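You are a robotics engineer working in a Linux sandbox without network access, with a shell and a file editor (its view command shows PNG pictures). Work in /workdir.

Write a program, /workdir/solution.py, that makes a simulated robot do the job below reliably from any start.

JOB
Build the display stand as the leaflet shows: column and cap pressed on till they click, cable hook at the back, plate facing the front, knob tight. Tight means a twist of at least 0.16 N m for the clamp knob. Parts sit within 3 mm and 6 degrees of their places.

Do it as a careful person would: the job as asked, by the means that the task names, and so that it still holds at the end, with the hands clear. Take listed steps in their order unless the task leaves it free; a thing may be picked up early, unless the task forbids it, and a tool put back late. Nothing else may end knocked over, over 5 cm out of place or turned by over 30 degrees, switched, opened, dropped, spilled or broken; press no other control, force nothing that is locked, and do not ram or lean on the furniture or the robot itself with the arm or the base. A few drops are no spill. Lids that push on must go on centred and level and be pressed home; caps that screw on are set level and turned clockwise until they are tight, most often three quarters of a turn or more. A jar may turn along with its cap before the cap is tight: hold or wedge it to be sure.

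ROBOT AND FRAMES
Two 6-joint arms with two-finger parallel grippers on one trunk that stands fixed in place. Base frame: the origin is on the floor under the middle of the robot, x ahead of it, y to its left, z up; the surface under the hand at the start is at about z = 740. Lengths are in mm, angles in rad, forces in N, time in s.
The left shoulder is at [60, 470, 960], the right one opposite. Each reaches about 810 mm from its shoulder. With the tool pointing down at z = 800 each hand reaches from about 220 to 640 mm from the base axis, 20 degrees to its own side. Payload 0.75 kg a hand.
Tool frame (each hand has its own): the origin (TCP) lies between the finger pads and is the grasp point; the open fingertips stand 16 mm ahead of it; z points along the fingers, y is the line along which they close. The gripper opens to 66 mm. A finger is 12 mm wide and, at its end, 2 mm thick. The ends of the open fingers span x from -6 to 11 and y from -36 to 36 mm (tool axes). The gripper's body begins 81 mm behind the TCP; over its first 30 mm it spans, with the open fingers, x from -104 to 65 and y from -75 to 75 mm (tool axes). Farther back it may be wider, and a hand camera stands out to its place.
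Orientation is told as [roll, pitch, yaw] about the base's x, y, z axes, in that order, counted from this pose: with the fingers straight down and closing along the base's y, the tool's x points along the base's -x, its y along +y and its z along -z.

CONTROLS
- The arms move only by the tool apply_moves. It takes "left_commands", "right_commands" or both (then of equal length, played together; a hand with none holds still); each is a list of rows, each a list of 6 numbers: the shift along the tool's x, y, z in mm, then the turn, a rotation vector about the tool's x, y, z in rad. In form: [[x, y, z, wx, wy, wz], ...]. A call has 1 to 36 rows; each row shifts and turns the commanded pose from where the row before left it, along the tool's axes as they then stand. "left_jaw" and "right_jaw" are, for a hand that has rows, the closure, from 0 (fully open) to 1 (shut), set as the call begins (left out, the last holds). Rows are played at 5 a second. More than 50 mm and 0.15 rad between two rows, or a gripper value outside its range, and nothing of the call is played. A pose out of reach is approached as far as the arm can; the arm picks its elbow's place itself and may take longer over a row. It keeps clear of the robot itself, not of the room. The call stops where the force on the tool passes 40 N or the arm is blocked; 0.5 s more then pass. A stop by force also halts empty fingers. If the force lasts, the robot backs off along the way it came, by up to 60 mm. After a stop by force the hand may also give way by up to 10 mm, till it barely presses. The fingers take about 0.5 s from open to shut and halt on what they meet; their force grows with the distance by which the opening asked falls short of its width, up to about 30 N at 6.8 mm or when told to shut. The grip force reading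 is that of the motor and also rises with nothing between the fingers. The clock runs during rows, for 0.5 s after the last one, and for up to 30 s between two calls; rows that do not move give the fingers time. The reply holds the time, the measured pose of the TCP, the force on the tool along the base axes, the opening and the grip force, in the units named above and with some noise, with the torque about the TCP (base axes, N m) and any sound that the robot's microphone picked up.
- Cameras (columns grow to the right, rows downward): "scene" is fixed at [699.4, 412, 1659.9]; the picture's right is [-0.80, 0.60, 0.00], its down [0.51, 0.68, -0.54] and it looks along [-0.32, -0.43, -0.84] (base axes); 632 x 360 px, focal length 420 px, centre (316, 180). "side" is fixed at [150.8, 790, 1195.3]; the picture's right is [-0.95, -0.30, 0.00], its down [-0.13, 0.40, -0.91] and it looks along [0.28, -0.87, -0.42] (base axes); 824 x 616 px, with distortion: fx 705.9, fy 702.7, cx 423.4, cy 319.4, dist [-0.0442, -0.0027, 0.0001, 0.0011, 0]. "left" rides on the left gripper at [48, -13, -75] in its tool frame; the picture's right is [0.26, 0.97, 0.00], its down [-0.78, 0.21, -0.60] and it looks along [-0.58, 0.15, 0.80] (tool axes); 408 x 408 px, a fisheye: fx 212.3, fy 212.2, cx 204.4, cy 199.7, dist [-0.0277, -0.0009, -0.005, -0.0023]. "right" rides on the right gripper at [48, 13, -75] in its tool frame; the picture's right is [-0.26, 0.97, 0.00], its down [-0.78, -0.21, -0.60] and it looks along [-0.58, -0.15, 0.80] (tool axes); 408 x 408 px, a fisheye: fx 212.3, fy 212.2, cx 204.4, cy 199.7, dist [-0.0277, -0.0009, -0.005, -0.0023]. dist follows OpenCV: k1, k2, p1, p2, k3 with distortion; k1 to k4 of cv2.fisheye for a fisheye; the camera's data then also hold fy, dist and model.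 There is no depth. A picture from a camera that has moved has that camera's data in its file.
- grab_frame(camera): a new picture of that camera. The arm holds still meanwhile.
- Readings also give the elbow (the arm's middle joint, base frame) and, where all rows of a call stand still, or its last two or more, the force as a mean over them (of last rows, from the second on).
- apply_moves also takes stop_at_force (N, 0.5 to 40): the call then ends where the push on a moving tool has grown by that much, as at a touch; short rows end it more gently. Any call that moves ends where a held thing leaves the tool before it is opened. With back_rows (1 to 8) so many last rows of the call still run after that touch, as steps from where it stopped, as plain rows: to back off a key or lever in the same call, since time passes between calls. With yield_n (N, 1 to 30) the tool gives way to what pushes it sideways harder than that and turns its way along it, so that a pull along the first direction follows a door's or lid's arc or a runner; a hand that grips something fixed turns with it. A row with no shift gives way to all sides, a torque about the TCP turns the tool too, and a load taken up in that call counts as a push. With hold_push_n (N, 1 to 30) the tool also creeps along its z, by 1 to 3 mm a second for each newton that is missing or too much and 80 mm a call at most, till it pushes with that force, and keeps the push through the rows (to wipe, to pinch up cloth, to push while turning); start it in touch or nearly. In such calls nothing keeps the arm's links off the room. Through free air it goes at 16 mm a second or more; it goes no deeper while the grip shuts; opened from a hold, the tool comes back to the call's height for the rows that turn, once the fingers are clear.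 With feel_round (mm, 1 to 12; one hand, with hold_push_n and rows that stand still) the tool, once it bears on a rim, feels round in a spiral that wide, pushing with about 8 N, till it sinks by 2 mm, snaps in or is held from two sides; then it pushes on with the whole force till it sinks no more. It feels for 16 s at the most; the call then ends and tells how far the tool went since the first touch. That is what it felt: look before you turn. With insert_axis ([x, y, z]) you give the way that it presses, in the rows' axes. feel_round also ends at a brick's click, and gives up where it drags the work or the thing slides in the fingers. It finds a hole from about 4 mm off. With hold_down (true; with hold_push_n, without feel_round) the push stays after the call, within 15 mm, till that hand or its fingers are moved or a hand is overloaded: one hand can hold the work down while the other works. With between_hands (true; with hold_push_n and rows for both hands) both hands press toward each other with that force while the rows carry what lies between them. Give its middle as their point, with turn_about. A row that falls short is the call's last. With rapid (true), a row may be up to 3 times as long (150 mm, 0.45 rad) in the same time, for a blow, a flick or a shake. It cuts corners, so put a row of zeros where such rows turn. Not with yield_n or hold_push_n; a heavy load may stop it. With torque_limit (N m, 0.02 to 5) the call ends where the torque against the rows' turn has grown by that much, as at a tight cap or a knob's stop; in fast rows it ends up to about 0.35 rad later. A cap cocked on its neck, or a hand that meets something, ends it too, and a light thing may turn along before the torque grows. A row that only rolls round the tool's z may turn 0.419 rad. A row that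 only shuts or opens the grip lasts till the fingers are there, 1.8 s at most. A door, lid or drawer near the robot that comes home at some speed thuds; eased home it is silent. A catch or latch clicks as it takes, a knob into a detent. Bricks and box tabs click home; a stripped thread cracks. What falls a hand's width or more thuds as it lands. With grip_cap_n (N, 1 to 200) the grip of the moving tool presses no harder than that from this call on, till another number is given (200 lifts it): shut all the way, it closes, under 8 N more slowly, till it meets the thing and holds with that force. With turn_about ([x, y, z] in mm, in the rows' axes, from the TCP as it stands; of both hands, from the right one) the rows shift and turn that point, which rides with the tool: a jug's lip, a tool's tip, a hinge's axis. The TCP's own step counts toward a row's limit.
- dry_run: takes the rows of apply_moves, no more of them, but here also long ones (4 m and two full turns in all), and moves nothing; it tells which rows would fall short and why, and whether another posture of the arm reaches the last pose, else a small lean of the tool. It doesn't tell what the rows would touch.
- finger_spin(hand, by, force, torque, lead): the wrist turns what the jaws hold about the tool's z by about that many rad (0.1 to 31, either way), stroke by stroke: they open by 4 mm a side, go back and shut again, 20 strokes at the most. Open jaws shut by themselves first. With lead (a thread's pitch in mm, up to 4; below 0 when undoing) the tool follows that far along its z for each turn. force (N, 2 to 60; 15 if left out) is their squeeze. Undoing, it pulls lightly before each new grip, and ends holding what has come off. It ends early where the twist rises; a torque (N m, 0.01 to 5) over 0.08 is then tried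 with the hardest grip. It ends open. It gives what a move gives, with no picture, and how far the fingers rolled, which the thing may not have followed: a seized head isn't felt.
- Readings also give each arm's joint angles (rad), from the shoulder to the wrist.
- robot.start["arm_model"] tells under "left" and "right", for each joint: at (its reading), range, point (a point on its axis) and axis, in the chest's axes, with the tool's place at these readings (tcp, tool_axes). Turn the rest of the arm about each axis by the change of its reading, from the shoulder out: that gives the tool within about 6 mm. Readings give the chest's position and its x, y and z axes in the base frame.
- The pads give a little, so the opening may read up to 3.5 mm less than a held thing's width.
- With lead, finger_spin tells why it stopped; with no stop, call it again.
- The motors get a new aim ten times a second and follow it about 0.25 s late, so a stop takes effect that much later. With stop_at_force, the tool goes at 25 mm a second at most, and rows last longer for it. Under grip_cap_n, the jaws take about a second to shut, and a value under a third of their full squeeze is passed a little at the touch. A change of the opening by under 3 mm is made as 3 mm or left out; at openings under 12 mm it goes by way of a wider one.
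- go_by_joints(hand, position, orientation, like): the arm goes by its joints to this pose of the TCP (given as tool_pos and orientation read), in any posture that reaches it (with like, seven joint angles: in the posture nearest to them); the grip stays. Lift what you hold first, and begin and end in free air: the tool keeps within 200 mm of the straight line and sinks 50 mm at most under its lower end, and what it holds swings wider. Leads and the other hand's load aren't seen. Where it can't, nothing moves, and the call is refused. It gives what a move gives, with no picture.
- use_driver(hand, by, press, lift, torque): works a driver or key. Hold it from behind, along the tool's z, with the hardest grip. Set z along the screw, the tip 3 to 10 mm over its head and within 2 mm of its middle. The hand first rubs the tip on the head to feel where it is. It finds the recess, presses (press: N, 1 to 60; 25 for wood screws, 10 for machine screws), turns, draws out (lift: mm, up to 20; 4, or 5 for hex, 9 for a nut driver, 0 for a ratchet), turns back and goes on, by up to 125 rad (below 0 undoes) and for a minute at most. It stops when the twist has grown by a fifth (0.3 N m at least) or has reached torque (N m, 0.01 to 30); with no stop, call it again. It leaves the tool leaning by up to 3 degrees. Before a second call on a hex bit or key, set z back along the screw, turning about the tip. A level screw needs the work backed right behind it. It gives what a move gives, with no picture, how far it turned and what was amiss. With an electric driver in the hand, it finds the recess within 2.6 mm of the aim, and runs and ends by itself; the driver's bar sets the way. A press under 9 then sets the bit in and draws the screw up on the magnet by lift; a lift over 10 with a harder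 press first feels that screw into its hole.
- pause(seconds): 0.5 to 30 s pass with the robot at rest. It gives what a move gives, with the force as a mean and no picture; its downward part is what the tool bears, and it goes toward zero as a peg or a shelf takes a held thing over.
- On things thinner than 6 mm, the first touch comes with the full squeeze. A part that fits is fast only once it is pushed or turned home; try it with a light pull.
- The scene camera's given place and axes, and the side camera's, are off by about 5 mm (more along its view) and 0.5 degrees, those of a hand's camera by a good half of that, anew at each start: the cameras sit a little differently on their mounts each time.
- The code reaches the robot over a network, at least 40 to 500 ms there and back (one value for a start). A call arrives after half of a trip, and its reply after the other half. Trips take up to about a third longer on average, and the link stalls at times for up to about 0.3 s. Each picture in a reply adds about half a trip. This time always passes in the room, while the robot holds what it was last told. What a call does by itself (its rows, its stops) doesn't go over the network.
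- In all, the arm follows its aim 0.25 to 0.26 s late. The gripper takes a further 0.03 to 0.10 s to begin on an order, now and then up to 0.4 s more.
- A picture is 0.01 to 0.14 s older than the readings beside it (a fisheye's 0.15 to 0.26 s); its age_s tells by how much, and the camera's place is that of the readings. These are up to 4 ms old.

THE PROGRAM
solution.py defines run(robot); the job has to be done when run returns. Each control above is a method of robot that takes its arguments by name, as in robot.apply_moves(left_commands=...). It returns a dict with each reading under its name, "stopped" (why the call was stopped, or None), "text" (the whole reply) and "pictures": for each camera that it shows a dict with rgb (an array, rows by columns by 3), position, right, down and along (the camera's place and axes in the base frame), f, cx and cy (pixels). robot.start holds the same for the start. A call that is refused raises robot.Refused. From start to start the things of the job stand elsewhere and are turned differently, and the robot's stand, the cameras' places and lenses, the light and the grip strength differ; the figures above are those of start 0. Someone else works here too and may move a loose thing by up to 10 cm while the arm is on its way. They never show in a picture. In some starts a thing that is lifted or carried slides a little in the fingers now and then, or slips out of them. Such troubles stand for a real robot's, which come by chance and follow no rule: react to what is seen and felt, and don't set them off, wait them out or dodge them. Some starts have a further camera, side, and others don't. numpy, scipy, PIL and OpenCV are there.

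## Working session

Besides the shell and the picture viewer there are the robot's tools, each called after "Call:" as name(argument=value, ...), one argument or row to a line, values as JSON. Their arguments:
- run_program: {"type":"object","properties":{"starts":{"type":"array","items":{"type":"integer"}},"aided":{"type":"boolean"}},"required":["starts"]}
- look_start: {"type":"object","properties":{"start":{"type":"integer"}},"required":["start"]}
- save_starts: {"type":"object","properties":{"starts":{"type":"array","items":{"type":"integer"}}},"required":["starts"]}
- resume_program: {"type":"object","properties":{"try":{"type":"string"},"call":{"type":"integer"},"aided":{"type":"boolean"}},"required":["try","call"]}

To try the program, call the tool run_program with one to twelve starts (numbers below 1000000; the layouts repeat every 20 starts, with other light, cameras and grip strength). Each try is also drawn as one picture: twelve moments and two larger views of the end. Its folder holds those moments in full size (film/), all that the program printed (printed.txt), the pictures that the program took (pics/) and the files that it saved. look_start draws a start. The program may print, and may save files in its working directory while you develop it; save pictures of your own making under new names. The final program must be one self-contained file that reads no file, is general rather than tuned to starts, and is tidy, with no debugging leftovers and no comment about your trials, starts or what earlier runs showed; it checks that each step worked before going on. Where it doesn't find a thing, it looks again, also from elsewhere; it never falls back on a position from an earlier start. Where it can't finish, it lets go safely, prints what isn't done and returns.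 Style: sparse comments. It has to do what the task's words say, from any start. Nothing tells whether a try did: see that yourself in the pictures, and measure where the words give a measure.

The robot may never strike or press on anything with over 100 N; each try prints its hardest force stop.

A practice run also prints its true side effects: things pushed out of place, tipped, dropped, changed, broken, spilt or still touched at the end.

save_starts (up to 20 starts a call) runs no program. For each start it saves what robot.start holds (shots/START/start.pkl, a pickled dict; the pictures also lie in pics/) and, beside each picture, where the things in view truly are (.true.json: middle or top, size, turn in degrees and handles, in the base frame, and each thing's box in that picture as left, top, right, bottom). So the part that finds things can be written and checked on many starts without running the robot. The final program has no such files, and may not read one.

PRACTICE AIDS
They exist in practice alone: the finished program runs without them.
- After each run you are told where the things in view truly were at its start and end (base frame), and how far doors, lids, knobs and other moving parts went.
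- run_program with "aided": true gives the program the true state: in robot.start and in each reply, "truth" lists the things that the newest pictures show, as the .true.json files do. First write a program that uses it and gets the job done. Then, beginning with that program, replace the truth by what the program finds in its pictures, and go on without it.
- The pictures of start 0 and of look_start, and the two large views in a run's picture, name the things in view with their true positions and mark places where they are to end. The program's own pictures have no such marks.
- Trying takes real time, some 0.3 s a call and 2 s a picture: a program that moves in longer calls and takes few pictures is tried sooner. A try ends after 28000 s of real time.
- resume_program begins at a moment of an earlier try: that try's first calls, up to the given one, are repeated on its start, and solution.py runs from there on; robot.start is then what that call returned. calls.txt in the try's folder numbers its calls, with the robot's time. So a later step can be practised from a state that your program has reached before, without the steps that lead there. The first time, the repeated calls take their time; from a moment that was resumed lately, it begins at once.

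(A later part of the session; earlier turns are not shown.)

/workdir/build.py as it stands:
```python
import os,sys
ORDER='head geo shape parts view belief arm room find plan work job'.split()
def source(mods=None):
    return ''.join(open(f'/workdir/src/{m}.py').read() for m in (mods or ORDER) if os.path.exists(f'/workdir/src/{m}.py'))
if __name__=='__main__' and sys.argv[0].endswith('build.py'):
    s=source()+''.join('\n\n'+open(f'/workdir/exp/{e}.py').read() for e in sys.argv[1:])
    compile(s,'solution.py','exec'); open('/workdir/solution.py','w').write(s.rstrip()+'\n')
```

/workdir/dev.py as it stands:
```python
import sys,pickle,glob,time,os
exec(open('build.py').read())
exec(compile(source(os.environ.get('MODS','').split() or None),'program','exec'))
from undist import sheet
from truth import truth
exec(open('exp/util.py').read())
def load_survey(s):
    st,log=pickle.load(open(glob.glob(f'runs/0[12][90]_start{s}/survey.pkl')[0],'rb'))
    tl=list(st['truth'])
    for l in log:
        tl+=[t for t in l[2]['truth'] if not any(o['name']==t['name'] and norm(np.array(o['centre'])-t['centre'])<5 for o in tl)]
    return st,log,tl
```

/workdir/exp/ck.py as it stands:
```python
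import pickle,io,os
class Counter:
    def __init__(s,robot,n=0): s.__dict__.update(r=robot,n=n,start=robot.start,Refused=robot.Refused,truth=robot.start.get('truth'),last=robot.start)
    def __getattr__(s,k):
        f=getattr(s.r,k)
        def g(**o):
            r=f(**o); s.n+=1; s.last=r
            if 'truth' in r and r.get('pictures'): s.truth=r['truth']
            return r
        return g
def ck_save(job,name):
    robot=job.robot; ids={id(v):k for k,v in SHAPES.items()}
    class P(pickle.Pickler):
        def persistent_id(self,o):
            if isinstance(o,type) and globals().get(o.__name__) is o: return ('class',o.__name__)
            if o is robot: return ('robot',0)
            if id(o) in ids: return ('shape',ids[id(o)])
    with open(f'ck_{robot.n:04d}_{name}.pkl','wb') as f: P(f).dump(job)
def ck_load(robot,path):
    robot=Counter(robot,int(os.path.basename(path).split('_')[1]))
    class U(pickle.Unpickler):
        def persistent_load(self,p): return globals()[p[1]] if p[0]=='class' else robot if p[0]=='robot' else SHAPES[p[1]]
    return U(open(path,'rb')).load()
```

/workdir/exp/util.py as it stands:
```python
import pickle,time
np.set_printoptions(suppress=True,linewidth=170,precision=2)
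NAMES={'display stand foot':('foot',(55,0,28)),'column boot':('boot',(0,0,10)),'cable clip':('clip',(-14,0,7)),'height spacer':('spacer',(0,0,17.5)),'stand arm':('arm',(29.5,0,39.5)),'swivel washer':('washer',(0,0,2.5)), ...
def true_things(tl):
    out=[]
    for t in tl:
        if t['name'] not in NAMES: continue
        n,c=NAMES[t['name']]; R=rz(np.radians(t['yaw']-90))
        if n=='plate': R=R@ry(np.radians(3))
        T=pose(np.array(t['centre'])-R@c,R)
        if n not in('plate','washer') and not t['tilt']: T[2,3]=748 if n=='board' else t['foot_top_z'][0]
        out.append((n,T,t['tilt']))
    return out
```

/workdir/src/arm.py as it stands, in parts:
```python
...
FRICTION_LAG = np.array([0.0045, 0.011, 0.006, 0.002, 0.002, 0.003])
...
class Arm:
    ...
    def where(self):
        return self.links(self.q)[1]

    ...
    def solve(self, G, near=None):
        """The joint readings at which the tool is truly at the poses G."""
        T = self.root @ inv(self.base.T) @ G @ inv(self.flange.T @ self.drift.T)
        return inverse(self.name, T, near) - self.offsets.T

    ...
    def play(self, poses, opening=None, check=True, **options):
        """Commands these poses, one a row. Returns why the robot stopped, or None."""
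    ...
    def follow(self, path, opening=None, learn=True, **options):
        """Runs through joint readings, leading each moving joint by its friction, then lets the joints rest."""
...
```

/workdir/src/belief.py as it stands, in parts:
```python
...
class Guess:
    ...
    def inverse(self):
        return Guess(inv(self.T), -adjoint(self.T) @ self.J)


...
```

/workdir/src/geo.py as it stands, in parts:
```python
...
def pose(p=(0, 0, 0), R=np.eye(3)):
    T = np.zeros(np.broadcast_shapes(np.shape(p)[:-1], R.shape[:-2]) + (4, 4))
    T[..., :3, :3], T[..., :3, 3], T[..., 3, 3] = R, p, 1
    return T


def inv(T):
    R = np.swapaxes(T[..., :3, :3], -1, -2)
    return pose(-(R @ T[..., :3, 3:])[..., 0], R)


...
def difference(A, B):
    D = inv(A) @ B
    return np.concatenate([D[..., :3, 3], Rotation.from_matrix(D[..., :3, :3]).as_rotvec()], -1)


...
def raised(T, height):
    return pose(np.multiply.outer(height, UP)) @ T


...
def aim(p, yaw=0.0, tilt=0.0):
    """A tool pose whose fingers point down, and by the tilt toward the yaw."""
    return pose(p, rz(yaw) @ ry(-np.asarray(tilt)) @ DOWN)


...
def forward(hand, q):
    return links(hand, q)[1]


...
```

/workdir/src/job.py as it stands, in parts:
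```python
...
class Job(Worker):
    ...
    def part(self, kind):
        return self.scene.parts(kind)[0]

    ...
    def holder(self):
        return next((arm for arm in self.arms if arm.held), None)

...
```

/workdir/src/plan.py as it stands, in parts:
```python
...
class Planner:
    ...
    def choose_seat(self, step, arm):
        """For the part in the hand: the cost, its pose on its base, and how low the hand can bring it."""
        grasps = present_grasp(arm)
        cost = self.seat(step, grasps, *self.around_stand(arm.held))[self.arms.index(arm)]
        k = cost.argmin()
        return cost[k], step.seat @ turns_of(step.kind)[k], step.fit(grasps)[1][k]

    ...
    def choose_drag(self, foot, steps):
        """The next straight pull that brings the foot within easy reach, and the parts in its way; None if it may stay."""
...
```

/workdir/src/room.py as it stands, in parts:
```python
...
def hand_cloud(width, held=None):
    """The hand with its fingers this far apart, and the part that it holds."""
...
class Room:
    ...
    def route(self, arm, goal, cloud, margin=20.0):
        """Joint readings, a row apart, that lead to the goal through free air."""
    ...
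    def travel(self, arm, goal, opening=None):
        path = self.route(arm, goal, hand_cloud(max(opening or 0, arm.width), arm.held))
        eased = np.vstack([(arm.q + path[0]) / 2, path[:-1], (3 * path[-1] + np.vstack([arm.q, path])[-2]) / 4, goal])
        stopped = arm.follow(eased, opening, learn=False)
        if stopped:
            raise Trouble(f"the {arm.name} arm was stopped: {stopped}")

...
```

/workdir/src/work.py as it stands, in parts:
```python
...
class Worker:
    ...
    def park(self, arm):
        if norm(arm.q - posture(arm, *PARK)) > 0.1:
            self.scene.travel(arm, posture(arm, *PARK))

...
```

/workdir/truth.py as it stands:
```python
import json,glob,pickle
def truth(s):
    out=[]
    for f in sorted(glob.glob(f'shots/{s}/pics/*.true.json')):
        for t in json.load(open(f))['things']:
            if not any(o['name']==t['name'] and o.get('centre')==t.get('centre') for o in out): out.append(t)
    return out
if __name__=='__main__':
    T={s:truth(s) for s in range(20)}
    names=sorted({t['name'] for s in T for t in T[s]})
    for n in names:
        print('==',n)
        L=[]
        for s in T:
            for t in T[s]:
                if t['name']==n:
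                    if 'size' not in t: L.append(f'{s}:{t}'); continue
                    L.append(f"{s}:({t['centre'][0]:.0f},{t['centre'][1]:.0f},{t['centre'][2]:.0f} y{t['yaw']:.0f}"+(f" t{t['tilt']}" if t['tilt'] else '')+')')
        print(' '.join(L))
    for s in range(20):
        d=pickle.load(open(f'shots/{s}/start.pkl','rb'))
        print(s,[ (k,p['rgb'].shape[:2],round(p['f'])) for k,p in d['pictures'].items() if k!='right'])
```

```bash
cd /workdir; head -130 runs/021_start0/printed.txt | cut -c1-200; nproc; uptime
```

```text
[26]   find ['foot'] 12 views; missing []
[26]   find ['arm', 'plate', 'knob', 'clip', 'boot', 'cap'] 12 views; missing []
[26]   find ['washer', 'spacer', 'spacer', 'column'] 12 views; missing []
[26] == near real 214 sim 0
[26]   drag (406.2,-16.9,748.1 y-97.9 t0.0) (378.8,25.0,748.1 y-85.3 t0.0)
[26]   reach right foot at (406.2,-16.9,748.1 y-97.9 t0.0) tilt 7 q [ 0.9   0.9   1.05  0.09  1.06 -0.56] true[402.0, -68.0, 776.0] y-97 t0 mine[399. -71. 776.]
[28]     refit foot 0.76 moved [-0.4 -0.1 -0.0 0.0 0.0 0.0]
[29]     settle 0.9 in 1 calls [-0.7 -0.2 0.7 -0.2 0.5 0.0]
[30]     refit foot 0.63 moved [-0.1 -0.1 -0.1 -0.0 -0.0 -0.1]
[34]     settle 2.0 in 3 calls [1.7 0.6 -0.3 -0.4 0.9 -0.0]
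[37]     settle 1.0 in 2 calls [0.8 0.1 -0.4 -0.1 0.5 0.1]
[44]     refit foot 0.66 moved [1.0 0.2 0.0 -0.0 0.0 -0.5]
[44]   dragged (338.1,48.9,748.0 y-82.5 t0.0) true[349.0, -3.0, 776.0] y-81 t0 mine[345.  -6. 776.]
[44] == near real 438 sim 0
[44] == column real 444 sim 0
[44]   reach left column at (539.7,225.7,748.1 y179.0 t0.0) tilt 8 q [ 0.5   0.61  1.11 -0.1   1.31  0.46] true[540.0, 230.0, 848.0] y-180 t0 mine[540. 226. 848.]
[47]     refit column 0.60 moved [0.2 -0.0 -0.1 -0.0 -0.0 0.1]
[49]     settle 1.3 in 2 calls [1.0 -0.8 0.7 0.2 0.5 -0.1]
[50]     refit column 0.64 moved [0.1 -0.1 -0.0 -0.0 0.0 0.2]
[54]     settle 2.1 in 3 calls [-1.5 -1.3 0.4 0.3 0.1 0.0]
[58]     settle 2.3 in 3 calls [0.8 -0.9 -3.4 0.6 0.3 0.0]
[61]     refit column 0.71 moved [0.9 -1.6 0.4 -0.5 -0.1 -0.1]
[61]   picked width 35.5 off [-0.5 0.1 3.1 -0.7 -0.3 0.1]
[61] == column real 554 sim 0
[61]   install column left low 0 entry 42 tilt 7
[63]     refit column 0.80 moved [0.1 -0.3 0.1 -0.1 0.0 -0.0]
[63]     refit foot 0.82 moved [0.4 -0.0 0.0 0.0 -0.0 0.4]
[63]      on seat [4.0 0.8 51.2 -0.2 -1.0 -0.4]
[69]     settle 3.4 in 6 calls [1.1 -0.0 0.8 -0.7 0.5 -0.1]
[70]     refit column 0.81 moved [-0.2 -0.0 0.1 -0.0 0.1 -0.0]
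[70]     refit foot 0.82 moved [-0.5 -0.3 -0.0 0.0 0.0 0.1]
[70]      on seat [1.5 -2.5 50.5 -0.8 -0.3 0.1]
[76]     settle 1.3 in 6 calls [-1.0 0.8 -0.0 -0.0 0.6 -0.1]
[78]     refit column 0.81 moved [0.0 0.1 -0.0 0.0 0.0 -0.0]
[78]      on seat [-0.1 -0.7 35.5 -0.3 0.2 0.0]
[80]     exert 10 dz 0.6 F [0.9, -1.5, 14.0]
[81]    >> heard: snap
[81]     exert 15 dz -0.1 F [1.2, -0.7, 18.4]
[85] == column real 720 sim 188
[87]     seen on post column 0.55 (0.0,0.0,14.0 y180.0 t0.0) true[341.0, 52.0, 862.0] y-261 t0 mine[339.  48. 862.]
The column is on.
[87] == boot real 730 sim 0
[87]   reach left boot at (533.7,125.6,747.9 y179.4 t0.0) tilt 37 q [ 0.79  0.82  1.45 -0.96  0.57  1.47] true[535.0, 130.0, 758.0] y-180 t0 mine[534. 126. 758.]
[89]     refit boot 0.66 moved [0.5 0.5 -0.1 0.0 0.0 -0.0]
[92]     settle 2.8 in 3 calls [1.8 -2.0 -1.0 0.4 0.4 -0.1]
[93]     refit boot 0.53 moved [-0.3 0.8 0.1 0.0 -0.0 0.1]
[96]     settle 1.0 in 2 calls [0.9 -0.5 0.1 0.3 0.4 -0.3]
[98]     settle 0.7 in 1 calls [0.5 0.4 -0.1 -0.2 0.3 -0.4]
[101]     refit boot 0.56 moved [-1.0 0.3 1.2 0.7 -0.4 -1.7]
[101]   picked width 53.8 off [-1.2 -0.2 0.0 1.6 0.3 1.0]
[101] == boot real 813 sim 0
[101]   install boot left low 84 entry 200 tilt 38
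[102]    >> left hand out of reach, approached as far as the arm can: row 18 (row 18: joint 5 at its end (1 is at the shoulder); short by 10.0 mm and 0.052 rad)
[103]     refit boot 0.63 moved [-0.0 -0.0 -0.1 -0.0 -0.2 -0.0]
[103]     refit foot 0.76 moved [0.1 -0.1 -0.1 0.1 -0.0 0.2]
[103]      on seat [-52.3 36.7 236.0 1.0 -6.7 -18.0]
[109]     settle 55.1 in 6 calls [-42.7 -27.7 24.6 11.7 5.4 13.9]
[110]     refit boot 0.64 moved [0.2 0.0 0.0 -0.0 -0.2 -0.1]
[110]     refit foot 0.81 moved [0.1 0.1 -0.0 0.0 -0.0 0.1]
[110]      on seat [-47.5 27.4 215.2 0.6 -5.8 -18.2]
[116]     settle 52.9 in 6 calls [-46.6 -24.6 18.0 12.0 5.5 13.8]
[118]     refit boot 0.64 moved [0.1 0.0 0.0 -0.0 -0.1 -0.0]
[118]      on seat [-43.3 26.5 205.2 0.9 -5.5 -18.0]
[119]    >> the left tool went since the first touch: [-1.7, 0.2, -7.0]
[119]    >> stopped in row 2 (left hand): it sank and bears again, or is held from two sides; the commanded pose is now the measured one
[120]     refit boot 0.55 moved [2.2 -0.1 2.3 -0.3 -14.4 -0.4]
[120]      on seat [-40.8 22.9 157.8 -5.7 -23.8 -18.8]
[121]    >> left hand out of reach, approached as far as the arm can: row 3 (row 3: joint 5 at its end (1 is at the shoulder); short by 5.0 mm and 0.052 rad)
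[122]     refit boot 0.73 moved [0.5 0.2 0.3 -0.2 -0.5 -0.6]
[122]     refit foot 0.61 moved [-0.9 -0.2 -0.0 0.0 -0.0 0.2]
[122]      on seat [-37.5 22.2 168.4 -5.1 -18.1 -14.7]
[128]     settle 50.3 in 6 calls [5.4 -23.8 59.2 7.8 16.4 12.0]
[129]     refit boot 0.68 moved [0.0 0.2 0.0 -0.1 -0.1 -0.5]
[129]     refit foot 0.70 moved [0.4 0.2 -0.0 -0.0 -0.0 -0.2]
[129]      on seat [-40.8 21.2 168.3 -4.3 -16.6 -13.7]
[135]     settle 48.5 in 6 calls [1.6 -23.3 55.7 7.8 16.7 11.7]
[136]    >> stopped in row 5 (left hand): the force on the tool passed its limit at 43 N (the readings are from after the stop); the commanded pose is now the measured one
[137]     refit boot 0.46 moved [-6.9 -0.6 3.1 0.6 2.0 -0.4]
[137]      on seat [-2.8 28.1 173.7 -8.0 -28.3 -27.1]
[138]    >> the left tool went since the first touch: [-0.9, 19.4, -10.9]
[138]    >> stopped in row 2 (left hand): it sank and bears again, or is held from two sides; the commanded pose is now the measured one
[139]     refit boot 0.68 moved [0.5 -0.2 0.0 -0.1 -0.0 0.6]
[139]      on seat [-24.7 29.5 163.0 -11.2 -27.6 -26.3]
[140]    >> left hand out of reach, approached as far as the arm can: row 4 (row 4: joint 5 at its end (1 is at the shoulder); short by 6.0 mm and 0.07 rad)
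[141]     refit boot 0.60 moved [-0.0 -0.2 0.0 -0.1 0.0 0.4]
[141]     refit foot 0.36 moved [-0.2 -0.6 0.0 0.0 0.0 0.5]
Trouble: the foot is not where it was.
[143]    >> left hand out of reach, approached as far as the arm can: row 3 (row 3: the arm is stretched; short by 18.0 mm and 0.122 rad)
[144]    >> left hand out of reach, approached as far as the arm can: row 2 (row 2: the arm is stretched; short by 11.0 mm and 0.052 rad)
[146]    >> left hand out of reach, approached as far as the arm can: row 1 (row 1: the arm is stretched; short by 4.0 mm and 0.105 rad)
[148]    >> left hand out of reach, approached as far as the arm can: row 1 (row 1: the arm is stretched; short by 4.0 mm and 0.052 rad)
[150]    >> left hand out of reach, approached as far as the arm can: row 1 (row 1: the arm is stretched; short by 22.0 mm and 0.122 rad)
[152]    >> left hand out of reach, approached as far as the arm can: row 1 (row 1: the arm is stretched; short by 45.0 mm and 0.105 rad)
[154]    >> left hand out of reach, approached as far as the arm can: row 1 (row 1: the arm is stretched; short by 9.0 mm and 0.07 rad)
[156]    >> left hand out of reach, approached as far as the arm can: row 1 (row 1: the arm is stretched; short by 33.0 mm and 0.122 rad)
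[157]    >> right hand out of reach, approached as far as the arm can: row 13 (row 13: the arm would meet the other arm; short by 11.0 mm and 0.017 rad)
[159]    >> left hand out of reach, approached as far as the arm can: row 1 (row 1: the arm is stretched; short by 32.0 mm and 0.14 rad)
[162]    >> left hand out of reach, approached as far as the arm can: row 1 (row 1: the arm is stretched; short by 35.0 mm and 0.14 rad)
[165]    >> left hand out of reach, approached as far as the arm can: row 1 (row 1: the arm is stretched; short by 34.0 mm and 0.14 rad)
[168]    >> left hand out of reach, approached as far as the arm can: row 1 (row 1: the arm is stretched; short by 35.0 mm and 0.14 rad)
[171]    >> left hand out of reach, approached as far as the arm can: row 1 (row 1: the arm is stretched; short by 34.0 mm and 0.14 rad)
[173]   find ['foot'] 6 views; missing []
[173] == boot real 1634 sim 0
[173]   install boot left low 60 entry 200 tilt 61
[175]    >> left hand out of reach, approached as far as the arm can: row 1 (row 1: the arm is stretched; short by 34.0 mm and 0.14 rad)
[176]     refit boot 0.60 moved [0.1 -0.1 -0.3 -0.4 -0.2 0.3]
[176]     refit foot 0.60 moved [-0.4 3.3 -0.3 1.0 0.3 -1.4]
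[176]      on seat [-25.1 39.1 144.7 -5.6 -45.6 -24.4]
[177]    >> left hand out of reach, approached as far as the arm can: row 1 (row 1: the arm is stretched; short by 8.0 mm and 0.035 rad)
[180]    >> stopped in row 3 (left hand): the force on the tool passed its limit at 43 N (the readings are from after the stop); the commanded pose is now the measured one
[181]    >> left hand out of reach, approached as far as the arm can: row 1 (row 1: the arm is stretched; short by 7.0 mm and 0.07 rad)
[182]     settle 55.5 in 6 calls [35.9 -42.3 48.5 13.1 40.2 16.2]
[183]     refit boot 0.64 moved [0.3 0.1 0.1 -0.2 -0.1 -0.2]
[183]     refit foot 0.47 moved [6.7 3.7 -3.5 -0.4 -0.8 -1.9]
[183]      on seat [-48.2 36.1 147.3 -2.3 -39.5 -19.0]
[184]    >> left hand out of reach, approached as far as the arm can: row 1 (row 1: the arm is stretched; short by 8.0 mm and 0.017 rad)
[189]     settle 52.1 in 6 calls [23.8 -40.1 47.4 13.4 39.8 14.6]
[191]     refit boot 0.62 moved [0.0 -0.1 -0.4 -0.5 -0.3 0.2]
[191]      on seat [-18.5 29.9 143.1 -1.6 -45.2 -23.2]
[192]    >> left hand out of reach, approached as far as the arm can: row 2 (row 2: the arm is stretched; short by 0.0 mm and 0.0 rad)
[192]    >> the left tool went since the first touch: [-1.8, -6.4, -13.1]
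[193]     refit boot 0.64 moved [0.1 0.0 -0.2 -0.3 -0.1 -0.1]
[193]      on seat [-10.9 26.5 130.5 -3.4 -45.6 -22.7]
[194]    >> left hand out of reach, approached as far as the arm can: row 6 (row 6: joint 5 at its end (1 is at the shoulder); short by 8.0 mm and 0.07 rad)
[195]     refit boot 0.43 moved [-0.8 0.3 -10.9 1.1 -6.4 -0.1]
[195]     refit foot 0.00 moved [0.0 0.0 0.0 0.0 0.0 0.0]
Trouble: the foot is not where it was.
[205]    >> left hand out of reach, approached as far as the arm can: row 16 (row 16: the arm is stretched; short by 9.0 mm and 0.017 rad)
[208]    >> left hand out of reach, approached as far as the arm can: row 1 (row 1: the arm is stretched; short by 32.0 mm and 0.122 rad)
[211]    >> left hand out of reach, approached as far as the arm can: row 6 (row 6: joint 2 at its end (1 is at the shoulder); short by 21.0 mm and 0.07 rad)
2
 19:12:25 up 10:12,  0 users,  load average: 0.00, 0.02, 0.06
```

```bash
cd /workdir && sed -n '1,6p;24,48p;99,106p' runs/021_start0/calls.txt | cut -c1-150; for d in runs/019_start2[0-9] runs/013_start0 runs/015_start0 runs/021_start0; do echo $d $(stat -c %y $d/printed.txt | cut -c12-19) $(ls -ltr --time-style=full-iso $d | sed -n 2p | cut -c35-75) $(wc -l < $d/calls.txt); done; ls -l --time-style=full-iso runs/021_start0 | head -30
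```

```text
1 3.2 s apply_moves
2 7.0 s apply_moves
3 11.5 s apply_moves
4 11.7 s grab_frame
5 14.6 s apply_moves
6 14.8 s grab_frame
24 49.2 s grab_frame
25 52.6 s apply_moves
26 52.8 s grab_frame
27 87.7 s apply_moves
28 87.9 s grab_frame
29 90.1 s apply_moves
30 90.4 s grab_frame
31 92.7 s apply_moves
32 94.1 s apply_moves
33 95.4 s apply_moves
34 96.7 s apply_moves
35 98.3 s apply_moves
36 99.7 s apply_moves
37 100.9 s apply_moves
38 102.4 s apply_moves
39 106.5 s apply_moves
40 108.0 s apply_moves
41 108.9 s apply_moves
42 110.3 s apply_moves
43 113.2 s apply_moves
44 113.4 s grab_frame
45 125.8 s apply_moves
46 129.7 s apply_moves
47 129.8 s grab_frame
48 131.8 s apply_moves
99 212.8 s apply_moves
100 215.5 s apply_moves
101 215.7 s grab_frame
102 221.0 s apply_moves
103 221.2 s grab_frame
104 223.8 s apply_moves
105 225.3 s apply_moves
106 226.6 s apply_moves
runs/019_start20 16:07:32 970-01-01 00:00:00.000000000 +0000 film.p 24
runs/019_start21 16:08:00 970-01-01 00:00:00.000000000 +0000 film.p 24
runs/019_start22 16:07:33 970-01-01 00:00:00.000000000 +0000 film.p 24
runs/019_start23 16:07:33 970-01-01 00:00:00.000000000 +0000 film.p 24
runs/019_start24 16:08:01 970-01-01 00:00:00.000000000 +0000 film.p 24
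runs/019_start25 16:08:00 970-01-01 00:00:00.000000000 +0000 film.p 24
runs/019_start26 16:08:27 970-01-01 00:00:00.000000000 +0000 film.p 24
runs/019_start27 16:07:33 970-01-01 00:00:00.000000000 +0000 film.p 24
runs/019_start28 16:08:28 970-01-01 00:00:00.000000000 +0000 film.p 24
runs/019_start29 16:08:01 970-01-01 00:00:00.000000000 +0000 film.p 24
runs/013_start0 13:10:24 970-01-01 00:00:00.000000000 +0000 film.p 374
runs/015_start0 14:36:24 970-01-01 00:00:00.000000000 +0000 film.p 473
runs/021_start0 19:07:20 970-01-01 00:00:00.000000000 +0000 film.p 453
total 28424
-rw-r--r-- 1 agent agent   10633 1970-01-01 00:00:00.000000000 +0000 calls.txt
-rw-r--r-- 1 agent agent  926029 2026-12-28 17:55:44.537872106 +0000 ck_0026_near.pkl
-rw-r--r-- 1 agent agent  926196 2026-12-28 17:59:33.949880013 +0000 ck_0044_column.pkl
-rw-r--r-- 1 agent agent  926197 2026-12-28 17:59:28.449879823 +0000 ck_0044_near.pkl
-rw-r--r-- 1 agent agent  926212 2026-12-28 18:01:24.081883808 +0000 ck_0061_column.pkl
-rw-r--r-- 1 agent agent  926387 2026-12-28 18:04:10.057889529 +0000 ck_0085_column.pkl
-rw-r--r-- 1 agent agent  926388 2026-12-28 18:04:20.301889882 +0000 ck_0087_boot.pkl
-rw-r--r-- 1 agent agent  926382 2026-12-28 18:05:43.229892740 +0000 ck_0101_boot.pkl
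-rw-r--r-- 1 agent agent  926372 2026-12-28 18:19:23.989921027 +0000 ck_0173_boot.pkl
-rw-r--r-- 1 agent agent  926372 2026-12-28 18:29:51.414734586 +0000 ck_0222_boot.pkl
-rw-r--r-- 1 agent agent  926374 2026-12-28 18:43:32.069970934 +0000 ck_0302_boot.pkl
-rw-r--r-- 1 agent agent  926382 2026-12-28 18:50:28.490020330 +0000 ck_0343_boot.pkl
-rw-r--r-- 1 agent agent  926372 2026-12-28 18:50:57.121986272 +0000 ck_0345_boot.pkl
-rw-r--r-- 1 agent agent  926374 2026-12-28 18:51:19.428014969 +0000 ck_0347_boot.pkl
-rw-r--r-- 1 agent agent  926375 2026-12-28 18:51:39.529987734 +0000 ck_0349_boot.pkl
-rw-r--r-- 1 agent agent  926372 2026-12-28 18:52:01.565988493 +0000 ck_0351_boot.pkl
-rw-r--r-- 1 agent agent  926373 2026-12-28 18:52:25.723403633 +0000 ck_0353_boot.pkl
-rw-r--r-- 1 agent agent  926374 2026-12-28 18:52:50.973990196 +0000 ck_0355_boot.pkl
-rw-r--r-- 1 agent agent  926374 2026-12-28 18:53:14.357991002 +0000 ck_0357_boot.pkl
-rw-r--r-- 1 agent agent  926373 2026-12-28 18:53:39.437991866 +0000 ck_0359_boot.pkl
-rw-r--r-- 1 agent agent  926374 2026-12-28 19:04:02.090250620 +0000 ck_0436_boot.pkl
-rw-r--r-- 1 agent agent  926372 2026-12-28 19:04:47.582014893 +0000 ck_0438_boot.pkl
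drwxr-xr-x 2 agent agent    4096 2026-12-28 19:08:10.714021894 +0000 film
-rw-r--r-- 1 agent agent 1360022 1970-01-01 00:00:00.000000000 +0000 film.png
drwxr-xr-x 2 agent agent   12288 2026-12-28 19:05:30.739557411 +0000 pics
-rw-r--r-- 1 agent agent   18237 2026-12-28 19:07:20.226020154 +0000 printed.txt
-rw-r--r-- 1 agent agent  109594 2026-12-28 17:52:05.929650022 +0000 solution.py
-rw-r--r-- 1 agent agent  134320 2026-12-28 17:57:30.777875768 +0000 v0028_foot.jpg
-rw-r--r-- 1 agent agent  130418 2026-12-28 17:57:40.409876100 +0000 v0030_foot.jpg
```

```bash
cd /workdir && cat > ld.py <<'E'
import os; os.environ['OPENBLAS_NUM_THREADS']='1'
exec(open('dev.py').read()); exec(open('exp/ck.py').read())
class Fake:
    start={}; Refused=KeyError
def load(path): return ck_load(Fake(),glob.glob(path)[0])
E
cat > t15.py <<'E'
exec(open('ld.py').read())
j=load('runs/021*/ck_0101*'); a=j.holder(); step=j.steps[1]
print(a.q,a.angles,a.bias,difference(a.command,a.reading))
t=time.time(); c,seat,low=j.planner.choose_seat(step,a); print(time.time()-t)
q=a.solve(raised(j.part('column').where()@seat,215)@inv(a.held.T)); print(c,q)
t=time.time(); print(j.scene.route(a,q,hand_cloud(a.width,a.held)),time.time()-t)
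j=load('runs/021*/ck_0026*'); t=time.time(); j.planner.choose_drag(j.part('foot'),j.steps); print('drag',time.time()-t)
E
python3 t15.py
```

```text
[ 0.79  0.72  1.45 -0.83  0.63  1.33] [ 0.79  0.72  1.45 -0.83  0.63  1.33] [-0. -0.  0. -0. -0.  0.] [ 2.32 -0.   -0.55 -0.    0.01 -0.  ]
0.04578852653503418
0.5705578521404142 [ 1.07  1.07  0.2  -0.35  2.49  2.58]
[[ 0.8   0.71  1.4  -0.81  0.73  1.37]
 [ 0.82  0.7   1.35 -0.8   0.83  1.42]
 [ 0.83  0.7   1.29 -0.78  0.93  1.46]
 [ 0.84  0.69  1.24 -0.76  1.03  1.5 ]
 [ 0.86  0.68  1.18 -0.74  1.13  1.54]
 [ 0.87  0.67  1.13 -0.72  1.23  1.58]
 [ 0.89  0.66  1.07 -0.71  1.34  1.62]
 [ 0.9   0.65  1.02 -0.69  1.44  1.67]
 [ 0.91  0.65  0.97 -0.67  1.54  1.71]
 [ 0.93  0.64  0.91 -0.65  1.64  1.75]
 [ 0.94  0.63  0.86 -0.64  1.74  1.79]
 [ 0.96  0.62  0.8  -0.62  1.84  1.83]
 [ 0.97  0.61  0.75 -0.6   1.94  1.87]
 [ 0.99  0.68  0.67 -0.57  2.02  1.97]
 [ 1.    0.74  0.59 -0.53  2.09  2.08]
 [ 1.01  0.81  0.51 -0.49  2.17  2.18]
 [ 1.03  0.87  0.44 -0.46  2.25  2.28]
 [ 1.04  0.94  0.36 -0.42  2.33  2.38]
 [ 1.06  1.    0.28 -0.39  2.41  2.48]
 [ 1.07  1.07  0.2  -0.35  2.49  2.58]] 0.0590975284576416
drag 13.878824234008789
```

Call:
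run_program(
  starts=[0],
  aided=true,
)

```text
start 0: the program ran to its end; ended at 29 s after 7 calls; force stops 0; side effects: none; picture: runs/022_start0/film.png
truly, at the start (base frame, mm): display stand foot middle [402.0, -68.0, 776.0], turned -7.0 degrees; column boot middle [535.0, 130.0, 758.0], turned -90.0 degrees; cable clip middle [433.0, 117.0, 755.0], turned -69.0 degrees; height spacer middle [416.0, 352.0, 757.0], turned 164.0 degrees; height spacer middle [306.0, 333.0, 757.0], turned -41.0 degrees; stand arm middle [398.0, -435.0, 779.0], turned -146.0 degrees; swivel washer middle [535.0, -325.0, 758.0], turned -90.0 degrees; mounting plate middle [512.0, -230.0, 799.0], turned -90.0 degrees; stand column middle [540.0, 230.0, 848.0], turned -90.0 degrees; clamp knob middle [437.0, -308.0, 756.0], turned 61.0 degrees; column cap middle [356.0, 153.0, 757.0], turned 5.0 degrees; cream parts board middle [445.0, -40.0, 774.0], turned -90.0 degrees; display stand leaflet middle [715.0, -40.0, 873.0], turned -90.0 degrees
truly, at the end (base frame, mm): display stand foot middle [402.0, -68.0, 776.0], turned -7.0 degrees; column boot middle [535.0, 130.0, 758.0], turned -90.0 degrees; cable clip middle [433.0, 117.0, 755.0], turned -69.0 degrees; height spacer middle [416.0, 352.0, 757.0], turned 164.0 degrees; height spacer middle [306.0, 333.0, 757.0], turned -41.0 degrees; stand arm middle [398.0, -435.0, 779.0], turned -146.0 degrees; swivel washer middle [535.0, -325.0, 758.0], turned -90.0 degrees; mounting plate middle [512.0, -230.0, 799.0], turned -90.0 degrees; stand column middle [540.0, 230.0, 848.0], turned -90.0 degrees; clamp knob middle [437.0, -308.0, 756.0], turned 61.0 degrees; column cap middle [356.0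, 153.0, 757.0], turned 5.0 degrees; cream parts board middle [445.0, -40.0, 774.0], turned -90.0 degrees; display stand leaflet middle [715.0, -40.0, 873.0], turned -90.0 degrees
{'OPENBLAS_NUM_THREADS': '1', 'OMP_NUM_THREADS': '1'} 2 2 2 1 0
mm 1.16 1.16
py 0.59 0.59
move 6.98 0.0
move 2.63 0.0
move30 10.8 0.01
grab 1.63 0.01
grab 1.55 0.01
drag 12.77 12.77
move 26.71 0.01
move 3.73 0.0
```

```bash
cd /workdir && cat > exp/e17.py <<'E'
def run(robot):
    j=Job(robot); log=[]; rnd=np.random.default_rng(1)
    for a in j.arms: j.park(a)
    a=j.arms[0]
    def rec(tag,q):
        T,G=a.reading,forward(a.name,q); print(tag,(1000*(a.angles-q)).round(0),(1000*(a.q-q)).round(0),(T[:3,3]-G[:3,3]).round(1),flush=True)
    for G in (aim([400,60,1000],-0.8,0.6),aim([430,200,1020],-0.3,0.1)):
        q=inverse(a.name,G); j.scene.travel(a,q); print('q',q); rec('arrive',q)
        up=inverse(a.name,raised(G,10),q)-q; b=np.sign(up)*np.maximum(abs(up),2.2*FRICTION_LAG); print('b',1000*b)
        side=-np.sign(b); corr=np.zeros(6)
        def go(corr):
            c=q+corr; rows=[c+b-side*FRICTION_LAG]*2+[c+b*f+side*FRICTION_LAG for f in (0.6,0.3,0.1,0,0)]+[c]
            a.play(forward(a.name,np.array(rows)))
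        for i in range(3): go(corr); rec('same',q)
        for i in range(4): corr+=q-a.q; go(corr); rec('ilc',q)
        for i in range(4):
            d=rnd.normal(size=3)*1.5; q2=inverse(a.name,pose(d)@forward(a.name,q),q); q=q2; go(corr); rec('newgoal',q)
        a.bias=corr.copy()
        for i in range(4):
            d=rnd.normal(size=3)*1.5; q=inverse(a.name,pose(d)@forward(a.name,q),q); a.follow(q[None]); rec('follow',q)
E
python3 build.py util e17
```

```text
(no output)
```

Call:
run_program(
  starts=[0],
  aided=true,
)

```text
start 0: the program ran to its end; ended at 75 s after 34 calls; force stops 0; side effects: none; picture: runs/023_start0/film.png
truly, at the start (base frame, mm): display stand foot middle [402.0, -68.0, 776.0], turned -7.0 degrees; column boot middle [535.0, 130.0, 758.0], turned -90.0 degrees; cable clip middle [433.0, 117.0, 755.0], turned -69.0 degrees; height spacer middle [416.0, 352.0, 757.0], turned 164.0 degrees; height spacer middle [306.0, 333.0, 757.0], turned -41.0 degrees; stand arm middle [398.0, -435.0, 779.0], turned -146.0 degrees; swivel washer middle [535.0, -325.0, 758.0], turned -90.0 degrees; mounting plate middle [512.0, -230.0, 799.0], turned -90.0 degrees; stand column middle [540.0, 230.0, 848.0], turned -90.0 degrees; clamp knob middle [437.0, -308.0, 756.0], turned 61.0 degrees; column cap middle [356.0, 153.0, 757.0], turned 5.0 degrees; cream parts board middle [445.0, -40.0, 774.0], turned -90.0 degrees; display stand leaflet middle [715.0, -40.0, 873.0], turned -90.0 degrees
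truly, at the end (base frame, mm): display stand foot middle [402.0, -68.0, 776.0], turned -7.0 degrees; column boot middle [535.0, 130.0, 758.0], turned -90.0 degrees; cable clip middle [433.0, 117.0, 755.0], turned -69.0 degrees; height spacer middle [416.0, 352.0, 757.0], turned 164.0 degrees; height spacer middle [306.0, 333.0, 757.0], turned -41.0 degrees; stand arm middle [398.0, -435.0, 779.0], turned -146.0 degrees; swivel washer middle [535.0, -325.0, 758.0], turned -90.0 degrees; mounting plate middle [512.0, -230.0, 799.0], turned -90.0 degrees; stand column middle [540.0, 230.0, 848.0], turned -90.0 degrees; clamp knob middle [437.0, -308.0, 756.0], turned 61.0 degrees; column cap middle [356.0, 153.0, 757.0], turned 5.0 degrees; cream parts board middle [445.0, -40.0, 774.0], turned -90.0 degrees; display stand leaflet middle [715.0, -40.0, 873.0], turned -90.0 degrees; orange cloth middle [654.0, 427.0, 766.0], its own corners [[540.0, 469.0, 741.0], [680.0, 443.0, 741.0], [796.0, 349.0, 741.0], [598.0, 468.0, 800.0]], 19% lying open
24.2  -23.35   4.4   30.8   -6.6 ]
same [ 2.  4.  2. -2.  2. -2.] [ 0.  1.  4.  0.  1. -4.] [-0.8  0.8 -2.3]
same [ 2.  4. -3. -5.  7.  5.] [ 1.  3. -0. -6.  4.  8.] [-0.3  0.4 -1.7]
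same [ 2. -2.  7.  0.  2. -2.] [ 1. -2.  9. -0.  2. -1.] [-2.   1.5 -2.5]
ilc [  2.   7. -10.   7.   0.  -2.] [  1.   6. -10.   6.   1.  -0.] [ 0.4 -2.7  0.5]
ilc [  2.   4.  -3. -10.   2.   5.] [  1.   3.  -0. -10.  -0.   8.] [ 0.9  0.3 -1.2]
ilc [ 2.  2. -2.  0. -1.  0.] [ 1.  1.  0.  0. -3.  2.] [-0.3 -0.9 -0.3]
ilc [ 2. -0. -5.  5.  9. -7.] [ 0. -2. -3.  6.  6. -7.] [-0.9 -0.3  1.8]
newgoal [  0.  -3.   2.   5.   4. -10.] [ 1. -4.  4.  5.  3. -8.] [-1.8  0.5  0.3]
newgoal [ -1.   0.  -2.   8.   5. -10.] [ -1.  -1.  -1.   9.   3. -12.] [-0.6 -0.1  0.7]
newgoal [ -2.  -2.   1.   6.   3. -11.] [ -1.  -5.   5.   6.  -2. -10.] [-0.8  0.7  0.7]
newgoal [-3. -2.  0.  3.  4. -8.] [-1. -4.  1.  4.  2. -7.] [-0.3  0.8  1.1]
follow [ -5.  -1.   0.  10.   5. -12.] [-3. -2.  1.  7.  3. -6.] [-0.1  1.1  0.1]
follow [-3. -1. -0.  1.  7. -7.] [-3. -2.  1.  3.  5. -9.] [ 0.   1.7 -0.2]
follow [-2.  1. -2. -1.  9. -6.] [-3. -1. -1. -2.  7. -5.] [ 0.8  2.1 -0.3]
follow [ 2. -1. -0.  7. -1. -4.] [ 1. -1.  0.  6. -2. -4.] [-1.  -1.1  0.6]
q [ 0.65  0.28  1.34 -0.03  1.43  0.35]
arrive [-1.  2.  1. 10. -3. -8.] [-2.  0.  4. 10. -5. -7.] [-0.5 -1.1 -1.2]
b [  0.   -24.2  -31.83   4.4   32.85  -6.6 ]
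same [-1.  9. -6.  1.  1.  1.] [-2. 10. -6.  2.  2.  1.] [ 1.5 -0.4 -2.5]
same [-1.  4.  5.  1.  1. -2.] [-2.  2.  9.  1. -2. -2.] [-0.8  1.3 -3.7]
same [-1.  6. -2. 10. -1. -4.] [-1.  4.  1.  8. -3. -2.] [-0.2 -1.3 -2.2]
ilc [-1.  2. -2. -4.  3. -4.] [-1. -1.  1. -5. -1. -4.] [0.6 1.2 0.1]
ilc [-1. -1.  3.  3.  4.  3.] [-0. -2.  6.  2.  3.  3.] [-1.7  0.9 -1.1]
ilc [ 1.  4. -9.  3. -1.  3.] [ 1.  3. -7.  3. -3.  3.] [ 1.3 -2.   0.6]
ilc [ 1.  1. -2. -6.  1. -4.] [ 0. -1.  0. -5. -0. -4.] [0.5 0.7 0.5]
newgoal [-3.  1. -2.  0.  4. -6.] [-2. -1. -1. -1.  3. -6.] [0.4 1.2 0.7]
newgoal [-2. -4.  5.  0.  4. -7.] [-1. -5.  7. -1.  2. -6.] [-1.3  1.9 -0.3]
newgoal [ 1.  2. -2.  0.  7. -5.] [ 1. -0.  1.  0.  7. -4.] [-1.4  0.7 -0.4]
newgoal [ 5.  5. -7. -1.  3. -6.] [ 7.  4. -7. -1.  4. -4.] [-0.8 -2.8  0.4]
follow [-0.  2. -1. -2.  1. -1.] [ 1.  1. -1. -2.  0. -1.] [ 0.1 -0.2  0.2]
follow [ 6.  2.  0. -2. -0.  3.] [ 6.  1.  2. -2. -1.  4.] [-1.4 -1.7 -1.1]
follow [-0.  5. -4. -2.  4. -3.] [-1.  5. -3. -1.  3. -3.] [ 0.7  0.4 -1.3]
follow [ 0.  5. -4. -2.  1. -2.] [ 0.  4. -3. -2. -0.  1.] [ 0.8 -0.4 -0.8]
```

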